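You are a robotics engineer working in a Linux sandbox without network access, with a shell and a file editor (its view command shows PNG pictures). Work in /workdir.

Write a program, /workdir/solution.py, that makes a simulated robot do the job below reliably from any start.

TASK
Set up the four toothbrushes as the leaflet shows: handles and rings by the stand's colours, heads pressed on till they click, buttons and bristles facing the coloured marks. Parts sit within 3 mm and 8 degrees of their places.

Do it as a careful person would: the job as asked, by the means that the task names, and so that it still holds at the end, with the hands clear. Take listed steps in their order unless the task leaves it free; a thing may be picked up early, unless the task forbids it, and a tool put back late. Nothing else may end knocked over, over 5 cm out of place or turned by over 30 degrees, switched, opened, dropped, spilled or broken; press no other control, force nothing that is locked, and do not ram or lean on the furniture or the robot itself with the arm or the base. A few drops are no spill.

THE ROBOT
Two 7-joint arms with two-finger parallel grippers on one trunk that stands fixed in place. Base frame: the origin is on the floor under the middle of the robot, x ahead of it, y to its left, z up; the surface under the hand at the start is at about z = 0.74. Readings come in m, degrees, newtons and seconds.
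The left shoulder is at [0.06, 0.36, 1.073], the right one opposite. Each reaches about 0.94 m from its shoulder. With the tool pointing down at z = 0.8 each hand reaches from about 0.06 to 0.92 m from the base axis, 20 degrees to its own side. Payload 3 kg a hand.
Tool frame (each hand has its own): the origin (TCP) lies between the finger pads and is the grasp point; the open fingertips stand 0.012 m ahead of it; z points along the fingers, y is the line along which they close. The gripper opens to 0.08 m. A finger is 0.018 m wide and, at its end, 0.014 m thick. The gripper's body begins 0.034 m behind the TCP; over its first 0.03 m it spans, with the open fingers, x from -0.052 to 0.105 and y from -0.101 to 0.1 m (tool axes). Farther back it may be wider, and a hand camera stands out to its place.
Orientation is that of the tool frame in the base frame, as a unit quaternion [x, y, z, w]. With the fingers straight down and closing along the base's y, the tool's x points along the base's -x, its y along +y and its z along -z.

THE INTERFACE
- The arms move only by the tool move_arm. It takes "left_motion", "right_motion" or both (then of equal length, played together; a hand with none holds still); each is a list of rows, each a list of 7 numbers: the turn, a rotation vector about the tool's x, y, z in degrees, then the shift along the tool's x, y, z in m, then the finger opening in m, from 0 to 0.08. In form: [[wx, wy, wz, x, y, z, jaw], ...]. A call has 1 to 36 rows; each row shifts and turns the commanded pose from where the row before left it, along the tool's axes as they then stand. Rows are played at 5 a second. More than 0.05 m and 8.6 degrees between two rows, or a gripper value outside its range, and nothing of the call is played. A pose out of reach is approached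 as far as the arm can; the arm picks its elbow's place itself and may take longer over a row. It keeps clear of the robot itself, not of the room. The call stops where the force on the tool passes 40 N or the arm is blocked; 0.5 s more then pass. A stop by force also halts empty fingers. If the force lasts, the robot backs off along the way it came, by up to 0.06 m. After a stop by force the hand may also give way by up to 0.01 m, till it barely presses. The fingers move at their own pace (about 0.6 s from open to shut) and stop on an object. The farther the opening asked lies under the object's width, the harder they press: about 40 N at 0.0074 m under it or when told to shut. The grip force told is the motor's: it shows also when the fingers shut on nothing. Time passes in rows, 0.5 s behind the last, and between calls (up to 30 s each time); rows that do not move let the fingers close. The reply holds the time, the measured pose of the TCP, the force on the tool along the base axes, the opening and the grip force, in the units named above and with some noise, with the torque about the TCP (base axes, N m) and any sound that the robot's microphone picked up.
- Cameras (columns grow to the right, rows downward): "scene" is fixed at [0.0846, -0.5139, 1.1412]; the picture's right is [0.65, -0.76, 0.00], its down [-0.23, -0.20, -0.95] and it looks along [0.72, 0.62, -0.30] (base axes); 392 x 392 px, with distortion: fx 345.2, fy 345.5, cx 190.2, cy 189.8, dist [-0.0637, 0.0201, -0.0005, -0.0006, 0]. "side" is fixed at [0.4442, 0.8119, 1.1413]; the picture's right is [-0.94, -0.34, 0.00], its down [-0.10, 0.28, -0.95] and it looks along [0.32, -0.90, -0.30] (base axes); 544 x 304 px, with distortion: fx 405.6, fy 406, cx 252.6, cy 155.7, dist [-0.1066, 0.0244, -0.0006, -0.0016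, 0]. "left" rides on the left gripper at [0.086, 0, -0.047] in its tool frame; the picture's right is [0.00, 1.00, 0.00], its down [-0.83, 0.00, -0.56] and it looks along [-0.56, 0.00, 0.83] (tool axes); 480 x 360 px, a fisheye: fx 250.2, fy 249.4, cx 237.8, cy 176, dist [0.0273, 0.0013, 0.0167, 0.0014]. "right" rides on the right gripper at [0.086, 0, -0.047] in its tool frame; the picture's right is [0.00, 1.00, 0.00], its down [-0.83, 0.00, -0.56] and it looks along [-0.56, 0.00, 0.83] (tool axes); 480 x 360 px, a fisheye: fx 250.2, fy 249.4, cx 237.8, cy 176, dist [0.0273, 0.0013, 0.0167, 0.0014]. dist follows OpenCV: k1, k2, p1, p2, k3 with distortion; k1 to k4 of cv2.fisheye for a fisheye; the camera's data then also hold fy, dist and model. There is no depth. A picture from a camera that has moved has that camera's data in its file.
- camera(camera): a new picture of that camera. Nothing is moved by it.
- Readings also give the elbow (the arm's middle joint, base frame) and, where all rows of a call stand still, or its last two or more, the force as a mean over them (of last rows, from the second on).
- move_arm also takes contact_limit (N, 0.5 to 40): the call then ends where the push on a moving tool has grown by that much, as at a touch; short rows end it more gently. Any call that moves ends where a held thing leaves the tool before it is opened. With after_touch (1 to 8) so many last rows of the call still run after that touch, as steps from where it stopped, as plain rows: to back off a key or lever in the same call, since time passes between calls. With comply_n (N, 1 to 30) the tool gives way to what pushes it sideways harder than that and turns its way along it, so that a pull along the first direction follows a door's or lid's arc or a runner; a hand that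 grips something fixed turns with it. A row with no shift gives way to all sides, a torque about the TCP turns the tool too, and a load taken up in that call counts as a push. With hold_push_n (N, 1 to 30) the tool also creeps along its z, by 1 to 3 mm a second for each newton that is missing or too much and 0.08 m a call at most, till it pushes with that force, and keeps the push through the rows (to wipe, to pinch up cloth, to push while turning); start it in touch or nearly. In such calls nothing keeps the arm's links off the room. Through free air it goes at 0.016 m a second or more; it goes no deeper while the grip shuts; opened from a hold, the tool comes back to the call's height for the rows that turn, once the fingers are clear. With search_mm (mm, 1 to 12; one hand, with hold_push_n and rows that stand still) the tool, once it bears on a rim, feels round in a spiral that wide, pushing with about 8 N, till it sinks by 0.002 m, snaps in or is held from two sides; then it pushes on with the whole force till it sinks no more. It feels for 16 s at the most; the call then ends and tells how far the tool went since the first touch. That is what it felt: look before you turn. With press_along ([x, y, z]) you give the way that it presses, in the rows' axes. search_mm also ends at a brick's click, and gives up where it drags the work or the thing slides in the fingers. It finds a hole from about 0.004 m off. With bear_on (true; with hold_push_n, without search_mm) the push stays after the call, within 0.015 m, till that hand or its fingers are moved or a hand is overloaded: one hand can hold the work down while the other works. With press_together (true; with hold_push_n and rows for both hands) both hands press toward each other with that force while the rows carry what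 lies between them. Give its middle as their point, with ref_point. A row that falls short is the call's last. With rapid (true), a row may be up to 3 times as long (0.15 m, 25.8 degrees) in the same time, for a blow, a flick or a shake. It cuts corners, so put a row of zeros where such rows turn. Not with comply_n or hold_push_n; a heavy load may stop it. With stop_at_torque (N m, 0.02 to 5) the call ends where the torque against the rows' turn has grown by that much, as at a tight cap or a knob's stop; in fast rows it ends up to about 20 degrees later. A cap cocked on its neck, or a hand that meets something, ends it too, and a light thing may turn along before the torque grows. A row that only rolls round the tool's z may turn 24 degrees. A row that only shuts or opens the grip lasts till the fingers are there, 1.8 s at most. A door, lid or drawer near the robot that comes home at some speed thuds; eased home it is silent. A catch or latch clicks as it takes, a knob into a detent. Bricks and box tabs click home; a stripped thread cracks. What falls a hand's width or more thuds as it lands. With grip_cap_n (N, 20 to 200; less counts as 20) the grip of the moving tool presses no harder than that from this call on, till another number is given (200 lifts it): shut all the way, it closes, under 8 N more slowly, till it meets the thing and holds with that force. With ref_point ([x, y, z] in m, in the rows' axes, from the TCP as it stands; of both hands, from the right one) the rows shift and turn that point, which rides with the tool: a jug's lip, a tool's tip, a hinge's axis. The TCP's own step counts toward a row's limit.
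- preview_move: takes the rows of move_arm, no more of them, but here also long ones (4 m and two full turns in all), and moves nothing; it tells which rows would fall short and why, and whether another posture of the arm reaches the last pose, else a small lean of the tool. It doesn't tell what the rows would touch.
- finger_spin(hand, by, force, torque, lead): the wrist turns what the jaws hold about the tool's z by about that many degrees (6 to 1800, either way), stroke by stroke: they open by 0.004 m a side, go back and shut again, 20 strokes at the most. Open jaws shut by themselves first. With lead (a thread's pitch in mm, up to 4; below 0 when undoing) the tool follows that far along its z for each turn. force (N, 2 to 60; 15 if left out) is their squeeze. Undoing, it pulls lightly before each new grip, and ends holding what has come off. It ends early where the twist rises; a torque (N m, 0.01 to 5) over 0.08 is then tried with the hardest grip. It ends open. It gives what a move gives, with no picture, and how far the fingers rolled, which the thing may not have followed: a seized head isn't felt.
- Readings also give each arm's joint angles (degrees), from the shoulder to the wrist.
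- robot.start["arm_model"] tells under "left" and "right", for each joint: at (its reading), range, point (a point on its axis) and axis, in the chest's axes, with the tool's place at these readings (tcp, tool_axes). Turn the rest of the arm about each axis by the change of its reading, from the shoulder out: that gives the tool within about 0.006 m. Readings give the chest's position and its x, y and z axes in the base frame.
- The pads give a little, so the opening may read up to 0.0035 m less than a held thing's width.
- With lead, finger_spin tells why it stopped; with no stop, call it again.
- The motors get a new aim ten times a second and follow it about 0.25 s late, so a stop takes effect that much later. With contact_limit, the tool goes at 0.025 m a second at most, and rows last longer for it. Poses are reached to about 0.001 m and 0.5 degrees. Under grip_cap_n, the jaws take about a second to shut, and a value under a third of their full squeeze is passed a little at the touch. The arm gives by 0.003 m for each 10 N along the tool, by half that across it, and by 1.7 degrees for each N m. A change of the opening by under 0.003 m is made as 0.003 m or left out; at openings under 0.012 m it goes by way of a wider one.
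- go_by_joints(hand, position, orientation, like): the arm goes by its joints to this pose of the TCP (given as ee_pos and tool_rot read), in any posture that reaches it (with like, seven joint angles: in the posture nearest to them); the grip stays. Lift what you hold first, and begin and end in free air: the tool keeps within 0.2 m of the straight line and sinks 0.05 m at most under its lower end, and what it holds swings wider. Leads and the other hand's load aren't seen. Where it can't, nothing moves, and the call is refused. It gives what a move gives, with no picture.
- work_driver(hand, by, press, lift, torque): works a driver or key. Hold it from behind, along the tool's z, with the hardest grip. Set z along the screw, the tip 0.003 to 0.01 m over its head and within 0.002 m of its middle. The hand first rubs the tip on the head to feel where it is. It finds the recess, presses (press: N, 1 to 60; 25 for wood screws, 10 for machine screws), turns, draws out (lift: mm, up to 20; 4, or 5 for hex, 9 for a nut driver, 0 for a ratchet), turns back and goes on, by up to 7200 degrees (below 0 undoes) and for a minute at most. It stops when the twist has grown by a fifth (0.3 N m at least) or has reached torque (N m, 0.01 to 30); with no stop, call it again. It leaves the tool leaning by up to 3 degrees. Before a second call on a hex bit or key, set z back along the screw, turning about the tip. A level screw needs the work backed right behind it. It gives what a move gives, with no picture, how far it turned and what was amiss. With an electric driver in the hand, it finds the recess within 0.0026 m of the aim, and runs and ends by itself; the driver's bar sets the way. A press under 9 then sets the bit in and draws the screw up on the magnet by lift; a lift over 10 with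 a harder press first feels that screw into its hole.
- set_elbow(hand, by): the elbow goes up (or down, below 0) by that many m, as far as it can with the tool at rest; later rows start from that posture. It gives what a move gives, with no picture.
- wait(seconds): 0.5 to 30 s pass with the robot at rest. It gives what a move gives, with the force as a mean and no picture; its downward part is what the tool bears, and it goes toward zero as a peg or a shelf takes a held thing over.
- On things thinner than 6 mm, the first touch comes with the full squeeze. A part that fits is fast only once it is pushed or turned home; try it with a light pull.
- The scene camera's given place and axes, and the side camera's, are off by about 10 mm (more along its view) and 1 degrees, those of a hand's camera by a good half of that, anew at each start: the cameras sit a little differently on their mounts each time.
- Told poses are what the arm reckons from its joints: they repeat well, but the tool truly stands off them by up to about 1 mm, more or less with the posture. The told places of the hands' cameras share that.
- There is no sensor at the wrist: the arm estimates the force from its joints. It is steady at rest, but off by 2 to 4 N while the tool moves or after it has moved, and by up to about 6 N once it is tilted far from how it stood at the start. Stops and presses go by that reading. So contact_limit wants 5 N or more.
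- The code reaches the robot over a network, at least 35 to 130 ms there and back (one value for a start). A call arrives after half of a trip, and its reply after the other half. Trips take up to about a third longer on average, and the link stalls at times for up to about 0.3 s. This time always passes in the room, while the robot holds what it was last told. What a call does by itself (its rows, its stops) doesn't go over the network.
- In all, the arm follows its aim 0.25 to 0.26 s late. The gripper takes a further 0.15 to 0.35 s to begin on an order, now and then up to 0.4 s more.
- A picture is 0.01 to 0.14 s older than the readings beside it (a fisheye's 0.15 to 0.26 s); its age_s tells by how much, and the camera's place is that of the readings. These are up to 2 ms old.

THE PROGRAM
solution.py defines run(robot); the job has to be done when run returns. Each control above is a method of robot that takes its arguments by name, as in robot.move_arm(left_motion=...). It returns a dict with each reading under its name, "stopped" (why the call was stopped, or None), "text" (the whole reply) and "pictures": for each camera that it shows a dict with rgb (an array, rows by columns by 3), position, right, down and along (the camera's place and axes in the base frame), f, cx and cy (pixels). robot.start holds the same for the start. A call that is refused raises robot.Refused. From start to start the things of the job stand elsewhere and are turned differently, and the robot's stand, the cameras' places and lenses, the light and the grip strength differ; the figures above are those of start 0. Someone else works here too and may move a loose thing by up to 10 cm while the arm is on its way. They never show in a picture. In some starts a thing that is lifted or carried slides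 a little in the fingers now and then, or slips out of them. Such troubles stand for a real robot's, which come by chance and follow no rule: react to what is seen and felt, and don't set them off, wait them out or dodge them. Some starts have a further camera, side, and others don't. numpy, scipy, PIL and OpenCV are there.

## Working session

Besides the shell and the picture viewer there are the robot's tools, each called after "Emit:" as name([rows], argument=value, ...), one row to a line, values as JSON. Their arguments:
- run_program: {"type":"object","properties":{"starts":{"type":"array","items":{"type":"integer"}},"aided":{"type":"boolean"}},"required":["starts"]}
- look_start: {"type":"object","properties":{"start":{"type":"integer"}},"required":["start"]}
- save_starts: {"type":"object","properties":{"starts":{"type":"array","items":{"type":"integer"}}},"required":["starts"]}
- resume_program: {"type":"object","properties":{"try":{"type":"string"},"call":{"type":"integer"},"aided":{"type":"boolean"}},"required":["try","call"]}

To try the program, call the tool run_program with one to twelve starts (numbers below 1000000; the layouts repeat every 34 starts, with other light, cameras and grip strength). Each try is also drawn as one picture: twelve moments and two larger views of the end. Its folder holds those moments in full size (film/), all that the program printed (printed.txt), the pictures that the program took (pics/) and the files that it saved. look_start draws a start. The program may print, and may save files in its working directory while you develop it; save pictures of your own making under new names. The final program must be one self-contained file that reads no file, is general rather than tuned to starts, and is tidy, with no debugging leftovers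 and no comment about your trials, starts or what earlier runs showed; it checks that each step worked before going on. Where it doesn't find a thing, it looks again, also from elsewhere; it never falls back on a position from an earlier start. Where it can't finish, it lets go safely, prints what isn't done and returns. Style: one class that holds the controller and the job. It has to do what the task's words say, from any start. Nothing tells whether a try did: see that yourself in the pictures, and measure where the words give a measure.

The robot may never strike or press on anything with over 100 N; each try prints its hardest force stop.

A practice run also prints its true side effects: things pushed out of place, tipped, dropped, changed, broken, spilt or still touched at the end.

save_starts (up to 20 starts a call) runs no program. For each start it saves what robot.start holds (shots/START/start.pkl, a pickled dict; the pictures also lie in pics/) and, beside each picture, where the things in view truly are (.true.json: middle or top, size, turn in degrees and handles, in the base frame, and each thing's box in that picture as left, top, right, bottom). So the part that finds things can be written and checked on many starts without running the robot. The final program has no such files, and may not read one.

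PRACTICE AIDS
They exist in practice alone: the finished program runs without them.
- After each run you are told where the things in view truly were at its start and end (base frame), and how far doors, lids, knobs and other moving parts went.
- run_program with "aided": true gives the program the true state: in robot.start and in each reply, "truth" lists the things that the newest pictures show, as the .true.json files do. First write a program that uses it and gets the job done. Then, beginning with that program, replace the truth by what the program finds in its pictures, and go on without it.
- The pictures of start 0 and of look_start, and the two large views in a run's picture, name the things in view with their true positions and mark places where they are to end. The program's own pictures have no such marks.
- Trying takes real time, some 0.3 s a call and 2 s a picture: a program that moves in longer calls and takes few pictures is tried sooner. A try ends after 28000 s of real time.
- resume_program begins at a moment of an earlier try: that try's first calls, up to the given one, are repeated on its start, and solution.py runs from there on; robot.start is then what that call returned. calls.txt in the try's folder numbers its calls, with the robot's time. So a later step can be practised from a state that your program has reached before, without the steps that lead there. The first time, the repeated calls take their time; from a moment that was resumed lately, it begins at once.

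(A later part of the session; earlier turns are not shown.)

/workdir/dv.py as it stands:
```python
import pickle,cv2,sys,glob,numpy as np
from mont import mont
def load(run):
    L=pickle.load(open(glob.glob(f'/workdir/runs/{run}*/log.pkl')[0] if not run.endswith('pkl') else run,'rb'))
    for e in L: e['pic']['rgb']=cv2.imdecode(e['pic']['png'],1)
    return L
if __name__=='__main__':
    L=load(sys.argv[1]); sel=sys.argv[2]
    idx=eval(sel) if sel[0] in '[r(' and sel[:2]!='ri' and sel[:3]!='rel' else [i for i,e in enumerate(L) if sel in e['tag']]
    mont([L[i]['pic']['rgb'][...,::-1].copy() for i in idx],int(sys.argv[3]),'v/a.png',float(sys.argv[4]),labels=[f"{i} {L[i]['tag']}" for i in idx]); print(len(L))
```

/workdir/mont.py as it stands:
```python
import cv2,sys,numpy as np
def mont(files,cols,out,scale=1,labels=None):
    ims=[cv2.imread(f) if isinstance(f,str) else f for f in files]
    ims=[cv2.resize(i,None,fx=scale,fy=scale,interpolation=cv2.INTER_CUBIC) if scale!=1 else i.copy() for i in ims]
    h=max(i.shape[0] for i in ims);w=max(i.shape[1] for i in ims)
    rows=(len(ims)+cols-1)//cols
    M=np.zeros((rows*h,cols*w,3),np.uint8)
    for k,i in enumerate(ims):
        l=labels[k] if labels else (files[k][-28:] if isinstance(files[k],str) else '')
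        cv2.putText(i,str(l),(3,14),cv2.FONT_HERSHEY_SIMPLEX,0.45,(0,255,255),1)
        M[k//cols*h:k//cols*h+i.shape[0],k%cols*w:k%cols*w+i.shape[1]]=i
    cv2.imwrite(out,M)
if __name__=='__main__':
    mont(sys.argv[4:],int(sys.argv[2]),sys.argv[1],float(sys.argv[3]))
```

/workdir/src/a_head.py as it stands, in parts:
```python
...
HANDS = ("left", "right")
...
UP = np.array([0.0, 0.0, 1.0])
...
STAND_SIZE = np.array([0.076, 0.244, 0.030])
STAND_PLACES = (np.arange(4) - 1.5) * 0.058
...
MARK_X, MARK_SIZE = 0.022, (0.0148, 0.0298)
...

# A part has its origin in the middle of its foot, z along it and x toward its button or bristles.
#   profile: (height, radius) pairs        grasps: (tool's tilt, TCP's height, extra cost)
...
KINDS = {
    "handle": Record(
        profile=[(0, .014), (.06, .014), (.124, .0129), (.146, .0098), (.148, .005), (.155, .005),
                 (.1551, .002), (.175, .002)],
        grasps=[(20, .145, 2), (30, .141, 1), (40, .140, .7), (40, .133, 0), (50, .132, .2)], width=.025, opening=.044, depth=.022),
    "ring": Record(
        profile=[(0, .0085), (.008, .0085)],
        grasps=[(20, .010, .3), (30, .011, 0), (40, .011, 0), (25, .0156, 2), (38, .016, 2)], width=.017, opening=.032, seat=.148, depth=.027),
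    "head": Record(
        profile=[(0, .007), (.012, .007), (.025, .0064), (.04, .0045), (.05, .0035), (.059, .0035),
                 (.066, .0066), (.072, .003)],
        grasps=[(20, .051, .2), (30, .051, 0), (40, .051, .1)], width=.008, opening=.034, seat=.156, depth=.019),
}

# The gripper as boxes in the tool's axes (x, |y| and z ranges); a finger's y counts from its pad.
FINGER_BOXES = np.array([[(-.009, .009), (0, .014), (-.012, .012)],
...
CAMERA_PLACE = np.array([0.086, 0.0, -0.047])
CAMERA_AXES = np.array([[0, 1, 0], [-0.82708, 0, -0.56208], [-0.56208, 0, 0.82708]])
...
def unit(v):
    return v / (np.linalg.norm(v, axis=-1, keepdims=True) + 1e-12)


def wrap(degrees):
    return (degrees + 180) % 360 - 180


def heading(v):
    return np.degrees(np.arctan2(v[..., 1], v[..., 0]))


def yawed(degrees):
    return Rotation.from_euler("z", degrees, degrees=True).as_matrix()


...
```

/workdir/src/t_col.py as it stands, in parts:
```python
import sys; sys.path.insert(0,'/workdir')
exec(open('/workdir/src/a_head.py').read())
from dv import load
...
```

```bash
cd /workdir; cat > src/a_see.py <<'E'
# ---------------------------------------------------------------------- pictures and models

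# Each paint as (hue, half its range, least saturation, most saturation).
PAINTS = {"blue": (228, 15, .45, 2), "green": (120, 42, .4, 2), "pink": (340, 18, .36, 2),
          "orange": (18, 13, .74, 2), "bristles": (202, 11, .3, 2), "wood": (34, 9, .33, .72)}


def make_view(picture, tcp, opening, mount):
    """A hand camera's picture with its pose, its paints and the directions of its edges."""
    image = cv2.GaussianBlur(picture["rgb"].astype(np.float32), (0, 0), 0.6)
    tint = np.log(image[::3, ::3].reshape(-1, 3) + 3)
    tint -= tint.mean(1, keepdims=True)
    image /= np.exp(np.median(tint[np.abs(tint).max(1) < 0.2], 0))
    hue, saturation, value = cv2.split(cv2.cvtColor(image, cv2.COLOR_RGB2HSV))
    saturation *= value / (value + 3)
    paints = {name: np.clip((half - np.abs(wrap(hue - middle))) / 4 + 0.5, 0, 1)
              * np.clip(np.minimum(saturation - least, most - saturation) / 0.1 + 0.5, 0, 1)
              for name, (middle, half, least, most) in PAINTS.items()}
    dx, dy = (cv2.Sobel(image, cv2.CV_32F, *order, scale=1 / 8) for order in ((1, 0), (0, 1)))
    xx, yy, xy = (dx * dx).sum(2), (dy * dy).sum(2), (dx * dy).sum(2)
    faint = 3 + 0.06 * value
    grain = np.dstack([xx - yy, 2 * xy]) / (xx + yy + faint ** 2)[..., None]
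    axes = np.array([picture["right"], picture["down"], picture["along"]])
    return Record(image=image, paints=paints, grain=grain, faint=faint, pale=1 - saturation, opening=opening,
                  p=np.array(tcp), R=Rotation.from_matrix(axes.T @ CAMERA_AXES).as_matrix(), mount=mount,
                  focal=np.array([picture["f"], picture["fy"]]), centre=np.array([picture["cx"], picture["cy"]]),
                  bend=np.r_[picture["dist"][::-1], 1])


def eye(view):
    return view.p + view.R @ (CAMERA_PLACE + view.mount[:3])


def project(view, points):
    axes = Rotation.from_rotvec(view.mount[3:]).as_matrix() @ CAMERA_AXES @ view.R.T
    local = (points - eye(view)) @ axes.T
    off = np.hypot(local[..., 0], local[..., 1]) + 1e-12
    angle = np.minimum(np.arctan2(off, local[..., 2]), 1.3)
    return view.centre + view.focal * local[..., :2] * (angle * np.polyval(view.bend, angle ** 2) / off)[..., None]


def sample(image, pixels, smooth=cv2.INTER_LINEAR):
    flat = pixels.reshape(-1, pixels.shape[-2], 2).astype(np.float32)
    return cv2.remap(image, flat, None, smooth).reshape(pixels.shape[:-1] + image.shape[2:])


def open_sight(view, balls=(), depth=np.inf):
    """The part of a picture that is hidden neither by the gripper nor by balls nearer than `depth`."""
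    mask = np.zeros(view.faint.shape, np.uint8)
    mask[4:-4, 4:-4] = 1
    half = view.opening / 2
    for side in (-1, 1):
        for x, outline in ((.0095, [(half, .013), (half + .015, .013), (half + .016, -.008), (half, -.008)]),
                           (.011, [(half + .006, -.006), (half + .016, 0), (half + .036, -.03), (half + .016, -.03)]),
                           (.03, [(.02, -.033), (.05, -.033), (.05, -.04), (.02, -.04)]),
                           (.03, [(.05, -.033), (.1, -.033), (.1, -.04), (.05, -.04)])):
            corners = np.array([(front, side * y, z) for front in (-x, x) for y, z in outline])
            pixels = project(view, view.p + corners @ view.R.T).round().astype(np.int32)
            cv2.fillConvexPoly(mask, cv2.convexHull(pixels), 0)
    if len(balls):
        distance = np.linalg.norm(balls[:, :3] - eye(view), axis=1)
        for pixel, radius in zip(project(view, balls[distance < depth, :3]),
                                 (view.focal[0] * 1.1 * balls[:, 3] / distance)[distance < depth]):
            cv2.circle(mask, pixel.round().astype(int).tolist(), int(radius + 1.5), 0, -1)
    return cv2.erode(mask, np.ones((3, 3), np.uint8)).astype(np.float32)


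def circle(radius, height, count=32):
    """Points round the z axis, each with the step to the next."""
    angle = np.arange(count) * 2 * np.pi / count
    x, y = radius * np.cos(angle), radius * np.sin(angle)
    return np.c_[x, y, np.full(count, height), np.c_[-y, x, np.zeros(count)] * 2 * np.pi / count]


def segment(a, b, count):
    step = (np.array(b) - a) / count
    return np.c_[a + (np.arange(count)[:, None] + 0.5) * step, np.tile(step, (count, 1))]


def flanks(profile, viewpoint):
    """The two lines along which a body of revolution is seen edge on."""
    heights, radii = np.transpose(profile)
    step = max(heights[-1] - heights[0], 0.03) / 70
    h = np.arange(heights[0] + step / 2, heights[-1], step)
    r = np.interp(h, heights, radii)
    slope = (np.interp(h + step / 2, heights, radii) - np.interp(h - step / 2, heights, radii)) / step
    cosine = (r + slope * (viewpoint[2] - h)) / (np.hypot(*viewpoint[:2]) + 1e-9)
    h, r, slope, cosine = (v[np.abs(cosine) < 1] for v in (h, r, slope, cosine))
    lines = []
    for side in (-1, 1):
        angle = np.arctan2(viewpoint[1], viewpoint[0]) + side * np.arccos(cosine)
        x, y = np.cos(angle), np.sin(angle)
        lines.append(np.c_[r * x, r * y, h, step * np.c_[slope * x, slope * y, np.ones_like(h)]])
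    return np.concatenate(lines)


def part_edges(kind, viewpoint):
    """The edges of a part that show from a viewpoint, all in the part's own axes."""
    shape, edges = KINDS[kind], []
    solids = [(np.zeros(3), np.eye(3), shape.profile, shape.rims)]
    if kind == "head":
        solids.append((DISC_HEIGHT * UP, np.roll(np.eye(3), -1, 1), DISC_PROFILE, DISC_RIMS))
    for origin, axes, profile, rims in solids:
        lines = np.concatenate([flanks(profile, (viewpoint - origin) @ axes)] + [circle(r, h) for h, r in rims])
        edges.append(np.c_[origin + lines[:, :3] @ axes.T, lines[:, 3:] @ axes.T])
    if kind == "handle":
        edges.append(circle(BUTTON_RADIUS, BUTTON_X, 20)[:, [2, 0, 1, 5, 3, 4]] + [0, 0, BUTTON_HEIGHT, 0, 0, 0])
    edges = np.concatenate(edges)
    rays = edges[:, None, :3] + unit(viewpoint - edges[:, :3])[:, None] * np.geomspace(.0008, .18, 50)[:, None]
    hidden = np.zeros(len(edges), bool)
    for origin, axes, profile, _ in solids:
        local = (rays - origin) @ axes
        radius = np.interp(local[..., 2], *np.transpose(profile), left=0, right=0)
        hidden |= (np.hypot(local[..., 0], local[..., 1]) < radius - 0.0002).any(1)
    return edges[~hidden]


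def slab_edges(size, viewpoint, corner):
    """The sides of a box's top that stand out against the table."""
    edges = []
    for axis, side in ((0, -1), (0, 1), (1, -1), (1, 1)):
        a = np.zeros(3)
        a[axis], a[1 - axis] = side * size[axis] / 2, corner - size[1 - axis] / 2
        if side * viewpoint[axis] > size[axis] / 2:
            a[2] = -size[2]
        edges.append(segment(a, a * np.where(np.arange(3) == 1 - axis, -1, 1), int(size[1 - axis] / 0.006)))
    return np.concatenate(edges)


def stand_edges(viewpoint):
    edges = slab_edges(STAND_SIZE, viewpoint, 0.016)
    edges = [edges[edges[:, 2] == 0]]
    x, y = np.array(MARK_SIZE) / 2
    for place in STAND_PLACES:
        middle = np.array([MARK_X, place, 0])
        for side in (-1, 1):
            edges.append(segment(middle + [side * x, 0.002 - y, 0], middle + [side * x, y - 0.002, 0], 9))
            edges.append(segment(middle + [0.002 - x, side * y, 0], middle + [x - 0.002, side * y, 0], 5))
    return np.concatenate(edges)


def seen_edges(view, mask, model, origin, axes, floor):
    """A model's visible edge points with their pixels, normals in the picture and weights."""
    edges = model((eye(view) - origin) @ axes)
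    points, steps = origin + edges[:, :3] @ axes.T, edges[:, 3:] @ axes.T
    pixels = project(view, points)
    along = project(view, points + steps / 2) - project(view, points - steps / 2)
    weights = np.minimum(np.linalg.norm(along, axis=1) / 2.5, 1)
    keep = (sample(mask, pixels) > 0.99) & (points[:, 2] > floor)
    return points[keep], pixels[keep], unit(along[keep, ::-1] * [1, -1]), weights[keep]


def edge_offsets(view, pixels, normals, reach):
    """How far along each normal the nearest edge lies, and how distinct it is."""
    steps = np.arange(-reach - 1, reach + 1.1, 0.5)
    values = sample(view.image, pixels[:, None] + steps[:, None] * normals[:, None], cv2.INTER_CUBIC)
    rise = np.linalg.norm(values[:, 2:] - values[:, :-2], axis=2)
    before, middle, after, steps = rise[:, :-2], rise[:, 1:-1], rise[:, 2:], steps[2:-2]
    peaks = middle * ((middle >= before) & (middle > after))
    best = np.arange(len(pixels)), np.argmax(peaks * np.exp(-(steps / reach) ** 2), 1)
    shift = (before - after)[best] / np.minimum((before - 2 * middle + after)[best], -1e-6)
    clear = peaks[best] ** 2 / (peaks[best] ** 2 + sample(view.faint, pixels) ** 2)
    return steps[best[1]] + np.clip(shift / 4, -0.25, 0.25), clear


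def fit_model(sights, model, origin, axes, freedom, pivot=None, floor=0.0):
    """Moves a model until its edges lie on those in the pictures; gives None if too little of it shows.

    sights are pairs of a view and its mask. Each row of freedom is a likely motion (a shift, then a
    rotation vector about the pivot).
    """
    pivot = origin if pivot is None else pivot
    freedom, random = np.array(freedom, float), np.random.default_rng(0)
    amount, pose = np.zeros(len(freedom)), (origin, axes)
    for stage, reach in enumerate((None, None, 2.5, 2, 1.5, 1.5)):
        seen = []
        for view, mask in sights:
            points, pixels, normals, weights = seen_edges(view, mask, model, *pose, floor)
            if len(points):
                motions = freedom[:, None, :3] + np.cross(freedom[:, None, 3:], points - pivot)
                seen.append((view, pixels, normals, weights, (project(view, points + motions / 50) - pixels) * 50))
        total = sum(s[3].sum() for s in seen)
        if total < 10:
            return None
        if reach is None:
            trials = random.normal(size=(1200, len(freedom))) * random.uniform(0, 1.6 / 4 ** stage, (1200, 1))
            scores = -0.008 * ((amount + trials) ** 2).sum(1)
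            for view, pixels, normals, weights, flow in seen:
                grain = sample(cv2.GaussianBlur(view.grain, (0, 0), 1 - stage / 2), pixels + np.tensordot(trials, flow, 1))
                x, y = normals.T
                scores += (grain[..., 0] * (x * x - y * y) + grain[..., 1] * 2 * x * y) @ weights / total
            amount = amount + trials[scores.argmax()]
        else:
            slopes = np.concatenate([(flow * normals).sum(2).T for _, _, normals, _, flow in seen])
            offsets, clear = np.concatenate([edge_offsets(*s[:3], reach) for s in seen], 1)
            weights, change = np.concatenate([s[3] for s in seen]) * clear, np.zeros(len(freedom))
            for _ in range(4):
                trust = weights / (1 + ((offsets - slopes @ change) / 0.6) ** 2)
                change = np.linalg.solve(slopes.T * trust @ slopes + np.eye(len(freedom)),
                                         slopes.T @ (trust * offsets) - amount)
            amount = amount + change
        shift, turn = np.split(amount @ freedom, 2)
        turn = Rotation.from_rotvec(turn).as_matrix()
        pose = pivot + shift + turn @ (origin - pivot), turn @ axes
    return Record(origin=pose[0], axes=pose[1], support=weights @ (np.abs(offsets) < 1) / total, extent=total)


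def freedoms(shift=(0, 0, 0), turn=(0, 0, 0), axes=np.eye(3)):
    """Likely shifts (m) along and turns (degrees) about three axes, as fit_model takes them."""
    rows = np.r_[shift, np.radians(turn)][:, None] * np.kron(np.eye(2), axes.T)
    return rows[rows.any(1)]


E
python3 - <<'E'
s=open('/workdir/src/a_head.py').read()
s=s.replace("""                 (.1551, .002), (.175, .002)],
""","""                 (.1551, .002), (.175, .002)],
        rims=[(0, .014), (.124, .0129), (.146, .0098), (.155, .005), (.175, .002)],
""")
s=s.replace("""        profile=[(0, .0085), (.008, .0085)],
""","""        profile=[(0, .0085), (.008, .0085)], rims=[(0, .0085), (.008, .0085), (.008, .0055)],
""")
s=s.replace("""(.05, .0035), (.059, .0035),
                 (.066, .0066), (.072, .003)],
""","""(.05, .0035), (.062, .0035)],
        rims=[(0, .007)],
""")
s=s.replace("# The gripper as boxes","""BUTTON_HEIGHT, BUTTON_X, BUTTON_RADIUS = 0.105, 0.0135, 0.005
DISC_HEIGHT = 0.066
DISC_PROFILE = [(-.003, .0066), (.003, .0066), (.0031, .0058), (.0115, .0058)]
DISC_RIMS = [(-.003, .0066), (.003, .0066), (.0115, .0058)]

# The gripper as boxes""")
open('/workdir/src/a_head.py','w').write(s)
E
cat > src/tl.py <<'E'
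import sys,time,pickle,glob; sys.path.insert(0,'/workdir')
exec(''.join(open('/workdir/src/'+f).read() for f in ('a_head.py','a_see.py')))
from dv import load
from mont import mont
from functools import partial
np.set_printoptions(suppress=True,linewidth=200,precision=4)
def tpose(t):
    n=t['name']; A=yawed(t['yaw']-90); c=np.array(t['centre'])
    if 'stand' in n: return 'stand',np.r_[c[:2],.77],A
    if 'board' in n: return 'board',np.r_[c[:2],.754],A
    if 'leaf' in n: return 'leaf',c,A
    k='handle' if 'handle' in n else 'ring' if 'ring' in n else 'head'
    return k,np.r_[c[:2],t['foot_top_z'][0]]-(A[:,0]*.0023 if k=='head' else 0),A
def views(L,M):
    for e in L:
        if e['cam'] in HANDS: e['v']=make_view(e['pic'],e['now'][e['cam']+'_ee_pos'],e['now'][e['cam']+'_width'],M[e['cam']])
def calibrate(V,top,axes):
    obs=[]; P=np.array([[x,y,0] for x in(-.03,.03) for y in (-.1,0,.1)])
    for v in V:
        f=fit_model([(v,open_sight(v))],stand_edges,top,axes,freedoms((.007,.007,.007),(1,1,1)))
        f=f and fit_model([(v,open_sight(v))],stand_edges,f.origin,f.axes,freedoms((.002,.002,.01),(3,3,1)))
        if f and f.support>.6: obs.append((v,project(v,f.origin+P@f.axes.T)))
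    m=V[0].mount
    def res(x):
        m[:]=x[:6]; X=top+[x[6],x[7],0]+P@(yawed(x[8])@axes).T; d=x[9:].reshape(-1,3)
        return np.concatenate([((project(v,X+s)-u)/.1).ravel() for (v,u),s in zip(obs,d)]+[x[:6]/.008,x[9:]/.0004])
    r=least_squares(res,np.r_[m,np.zeros(3+3*len(obs))],x_scale=.001); m[:]=r.x[:6]
    return len(obs),r.x[:9],np.abs(r.fun).mean()
def getrun(run,cache=True):
    L=load(run); M={h:np.zeros(6) for h in HANDS}; views(L,M)
    st=[tpose(t) for e in L[:12] for t in e['truth'] if 'stand' in t['name']][0]
    for h in HANDS:
        out=calibrate([e['v'] for e in L if e['cam']==h and e['tag']=='cal'],st[1],st[2]); print(run,h,out[0],out[1]*1e3,out[2])
    return L
def crop(v,model,o,A,mask=None,size=320,floor=0,pad=10,gain=None,fixed=None):
    mask=open_sight(v) if mask is None else mask
    P,u,n,w=seen_edges(v,mask,model,o,A,floor)
    if not len(u): return np.zeros((size,size,3),np.uint8)
    c=(u.min(0)+u.max(0))/2; r=(u.max(0)-u.min(0)).max()/2+pad
    if fixed is not None: c=project(v,o+A@fixed[0]); r=fixed[1]
    k=size/2/r
    im=cv2.warpAffine(v.image,np.array([[k,0,size/2-k*c[0]],[0,k,size/2-k*c[1]]]),(size,size),flags=cv2.INTER_CUBIC)
    im=np.clip(255*(np.maximum(im,0)/np.percentile(im,99))**.7,0,255).astype(np.uint8)[...,::-1].copy()
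    mk=cv2.warpAffine(mask,np.array([[k,0,size/2-k*c[0]],[0,k,size/2-k*c[1]]]),(size,size)); im[(mk>.3)&(mk<.7)]=(255,255,0)
    for q in (u-c)*k+size/2: cv2.circle(im,tuple((q*16).round().astype(int).tolist()),16,(0,0,255),-1,cv2.LINE_AA,4)
    return im
E
cat > src/t_a.py <<'E'
from tl import *
L=getrun('012_start3'); ims=[];lab=[]
for i,kind,fx in ((12,'handle',None),(13,'handle',None),(13,'handle',([0,0,.15],50)),(0,'handle',None),(32,'ring',None),(33,'ring',None),(52,'head',None),(53,'head',None)):
    e=L[i]; v=e['v']; c=[tpose(t) for t in e['truth']]; c=min([x for x in c if x[0]==kind],key=lambda x:np.linalg.norm((x[1]-v.p)[:2]))
    t=time.time(); f=fit_model([(v,open_sight(v))],partial(part_edges,kind),c[1],c[2],freedoms((.002,.002,0),(0,0,3*(kind!='ring'))))
    print(i,e['tag'],(f.origin-c[1])*1e3,wrap(heading(f.axes[:,0])-heading(c[2][:,0])).round(1),f.support.round(2),f.extent.round(),round(time.time()-t,2))
    ims.append(crop(v,partial(part_edges,kind),f.origin,f.axes,size=480,fixed=fx)); lab.append(f'{i} {e["tag"]}')
mont(ims,4,'v/a.png',1,lab)
E
python3 src/t_a.py
```

```text
012_start3 left 4 [   0.3347    7.4937    4.6887   18.3191   11.5381   -4.0933   -0.2473   -1.5169 -327.0647] 0.7493873500504087
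012_start3 right 4 [-3.0852  1.5991  0.7529  3.9949 -1.2071  7.5716 -1.2493 -2.1142 72.2189] 0.648983573679046
12 over handle orange [ 1.4379 -1.3429  0.    ] 0.1 0.52 104.0 0.01
13 open handle orange [ 1.0334 -1.3563  0.    ] 0.0 0.41 156.0 0.02
13 open handle orange [ 1.0334 -1.3563  0.    ] 0.0 0.41 156.0 0.02
0 survey [ 1.4857 -1.3472  0.    ] 0.2 0.72 93.0 0.03
32 over ring pink [ 0.7814 -2.0311  0.    ] 0.0 0.9 58.0 0.01
33 open ring pink [ 1.3561 -2.224   0.    ] 0.0 0.73 88.0 0.01
52 over head green [ 1.4091 -1.1675  0.    ] -0.1 0.65 93.0 0.03
53 open head green [ 0.4526 -2.5813  0.    ] 1.3 0.53 154.0 0.02
```

View /workdir/v/a.png

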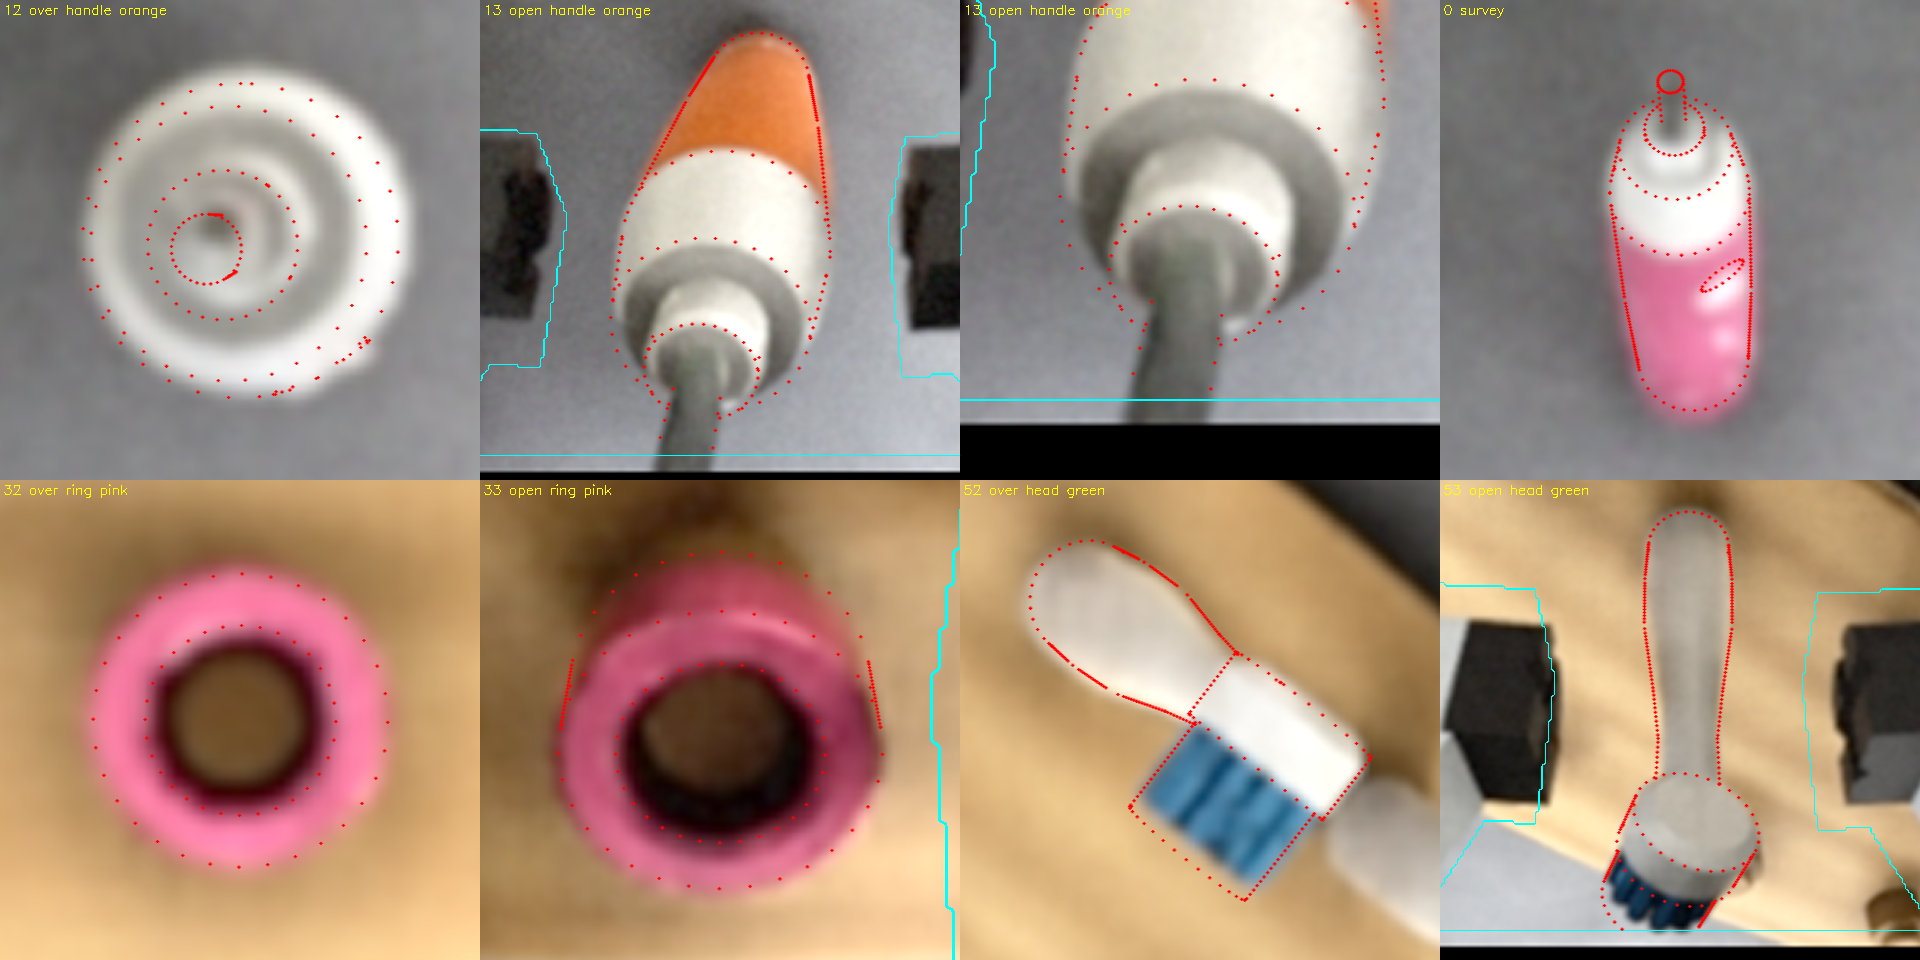

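```bash
cd /workdir; cat > src/t_b.py <<'E'
from tl import *
ims=[]
for s,i in ((0,5),(5,5),(11,19),(5,11),(5,12),(5,13)):
    L=pickle.load(open(f'runs/008_start{s}/log.pkl','rb')); t,c,l=L[i]; im=l['pictures'][c]['rgb'][235:360,40:440,::-1]
    ims.append((255*(im/255.)**.6).astype(np.uint8))
mont(ims,2,'v/a.png',2.4,range(6))
E
python3 src/t_b.py
```

```text
(no output)
```

View /workdir/v/a.png

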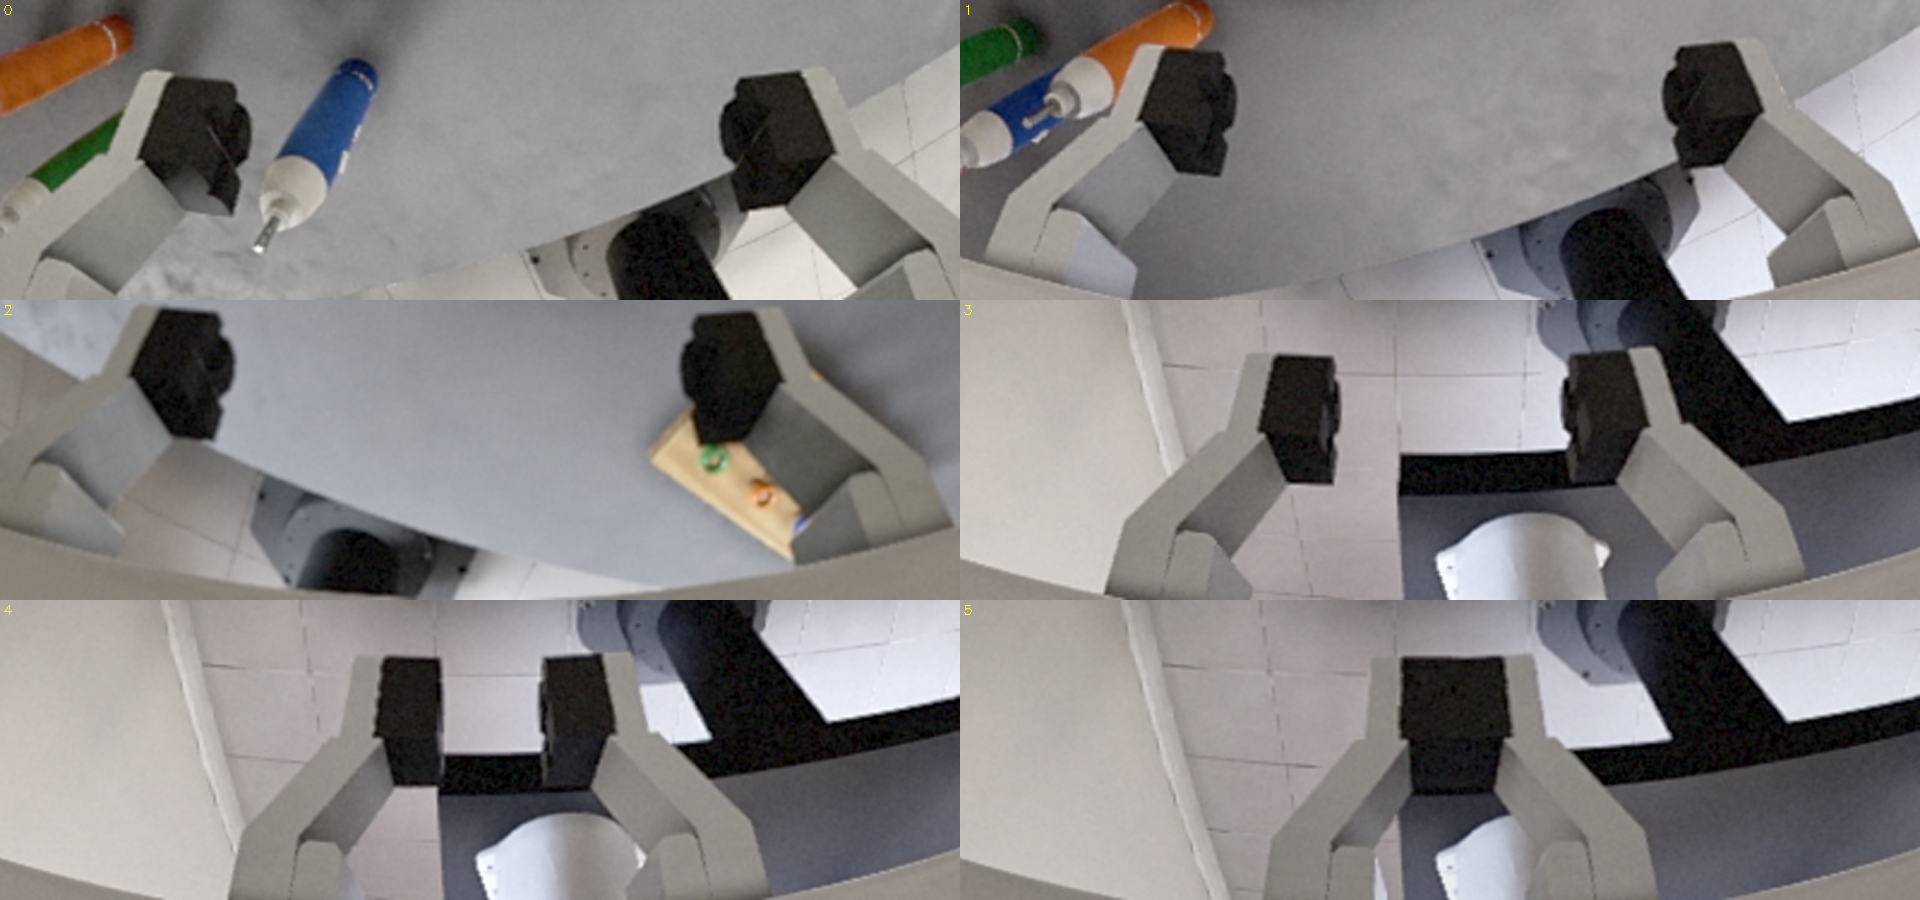

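```bash
cd /workdir; cat > src/t_c.py <<'E'
from tl import *
from copy import copy
def pads(g,w,viewpoint=None):
    a,b,zt,zb,yo,yo2=g; E=[]
    for s in(-1,1):
        y0,y1,y2=s*(w/2+.0025),s*(w/2+yo),s*(w/2+yo2); k=s*.001
        E+=[segment([a,y0,zt],[a,y1-k,zt],6),segment([a,y1,zt-.002],[a,y2,zb+.002],9),segment([a-.003,y2,zb],[.002-b,y2,zb],7),segment([-b,y0,zb],[-b,y2-k,zb],6)]
    return np.concatenate(E)
g=np.array([.009,.009,.012,-.006,.0095,.0095]); C=[]
for s in (0,5,11):
    L=pickle.load(open(f'runs/008_start{s}/log.pkl','rb')); st=[tpose(t) for t in L[0][2]['truth'] if 'stand' in t['name']][0]
    for h in HANDS:
        m=np.zeros(6); V=[(t,make_view(l['pictures'][c],l[c+'_ee_pos'],l[c+'_width'],m)) for t,c,l in L if c==h]
        Vc=[v for t,v in V if t=='cal']
        m[:]=0; o=calibrate(Vc[4:8],st[1],st[2]); print(s,h,'4 flipped',o[0],o[1][:8]*1e3)
        m[:]=0; o=calibrate(Vc,st[1],st[2]); print(s,h,'all      ',o[0],o[1][:8]*1e3)
        T=[]
        for t,v in V[4:8]+V[-3:-1]:
            v=copy(v); v.p=np.zeros(3); v.R=np.eye(3); T.append(v)
        C.append(T)
# joint fit of the pad's shape, and of each camera's remaining shift
sh=np.zeros((6,3))
for it in range(8):
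    obs=[]
    for i,T in enumerate(C):
        for v in T:
            E=pads(g,v.opening); u=project(v,E[:,:3]+sh[i]); t=unit(project(v,E[:,:3]+sh[i]+E[:,3:])-u); n=t[:,::-1]*[1,-1]
            d,c=edge_offsets(v,u,n,5 if it<3 else 2); obs.append((i,v,u+d[:,None]*n,n,c))
    def res(x): return np.concatenate([((project(v,pads(x[:6],v.opening)[:,:3]+x[6+3*i:9+3*i])-u)*n).sum(1)*c/.5 for i,v,u,n,c in obs]+[x[6:]/.001])
    r=least_squares(res,np.r_[g,sh.ravel()],loss='cauchy',x_scale=.001); g=r.x[:6]; sh=r.x[6:].reshape(6,3)
print(g*1e3,np.median(np.abs(r.fun))*.5); print(sh*1e3)
ims=[crop(v,partial(pads,g,v.opening),sh[i],np.eye(3),mask=np.ones((360,480),np.float32),size=480,floor=-1,fixed=([0,-v.opening/2-.006,0],45)) for i in (0,3) for v in C[i][2:]]
mont(ims,4,'v/a.png',1,range(8))
E
python3 src/t_c.py
```

```text
0 left 4 flipped 4 [-2.8088 -1.8094  7.7272  2.3105 -0.1106 -1.0013  0.5784 -0.5692]
0 left all       11 [-2.5901 -1.4164  7.6008  4.6736  1.6419 -3.2528  0.0865 -0.0512]
0 right 4 flipped 4 [ 6.0425 -4.838  -9.35    2.8827  1.0611 -0.3735  0.0205  0.0219]
0 right all       14 [  5.1117  -4.378  -10.3619   0.8314   0.9754  -1.2275  -0.3446  -0.6613]
5 left 4 flipped 4 [ 3.0125 -1.8134 -2.9657  3.9358 -2.9392 -3.1934 -0.5175 -1.1055]
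5 left all       11 [ 3.0982 -2.5318 -2.9295  4.2123 -4.5292 -9.6055 -0.5134 -1.0886]
5 right 4 flipped 4 [-4.1474  0.2854  5.6981 12.9164  4.2713 -5.4004 -1.5489 -0.6202]
5 right all       14 [ -4.3103  -1.6017   5.291   10.6848  -0.4034 -12.5351  -1.2112  -0.5027]
11 left 4 flipped 4 [ -3.9859   2.2151   6.7208 -10.8154  -5.8552  -2.1685   0.6442   0.1774]
11 left all       11 [-3.2521  2.3926  7.0494 -6.2058 -6.3364 -4.9303 -0.0083  0.347 ]
11 right 4 flipped 4 [-5.0729  3.4861 -3.986   2.4812 -2.3338  0.1924 -0.4678 -0.2217]
11 right all       14 [-6.1527  3.8636 -5.0149 -0.5991 -1.3706  0.5234 -0.7125 -0.4395]
[ 9.3239  9.8515  8.9388 -5.4546  9.3244  9.3649] 0.2767827293714642
[[ 0.4357  0.0566  0.0948]
 [-0.6431  0.4771  0.0168]
 [ 0.6316  0.309   0.1147]
 [-0.3699  1.008  -0.3857]
 [ 0.4444  0.4147  0.099 ]
 [-0.5182  0.4911  0.0138]]
```

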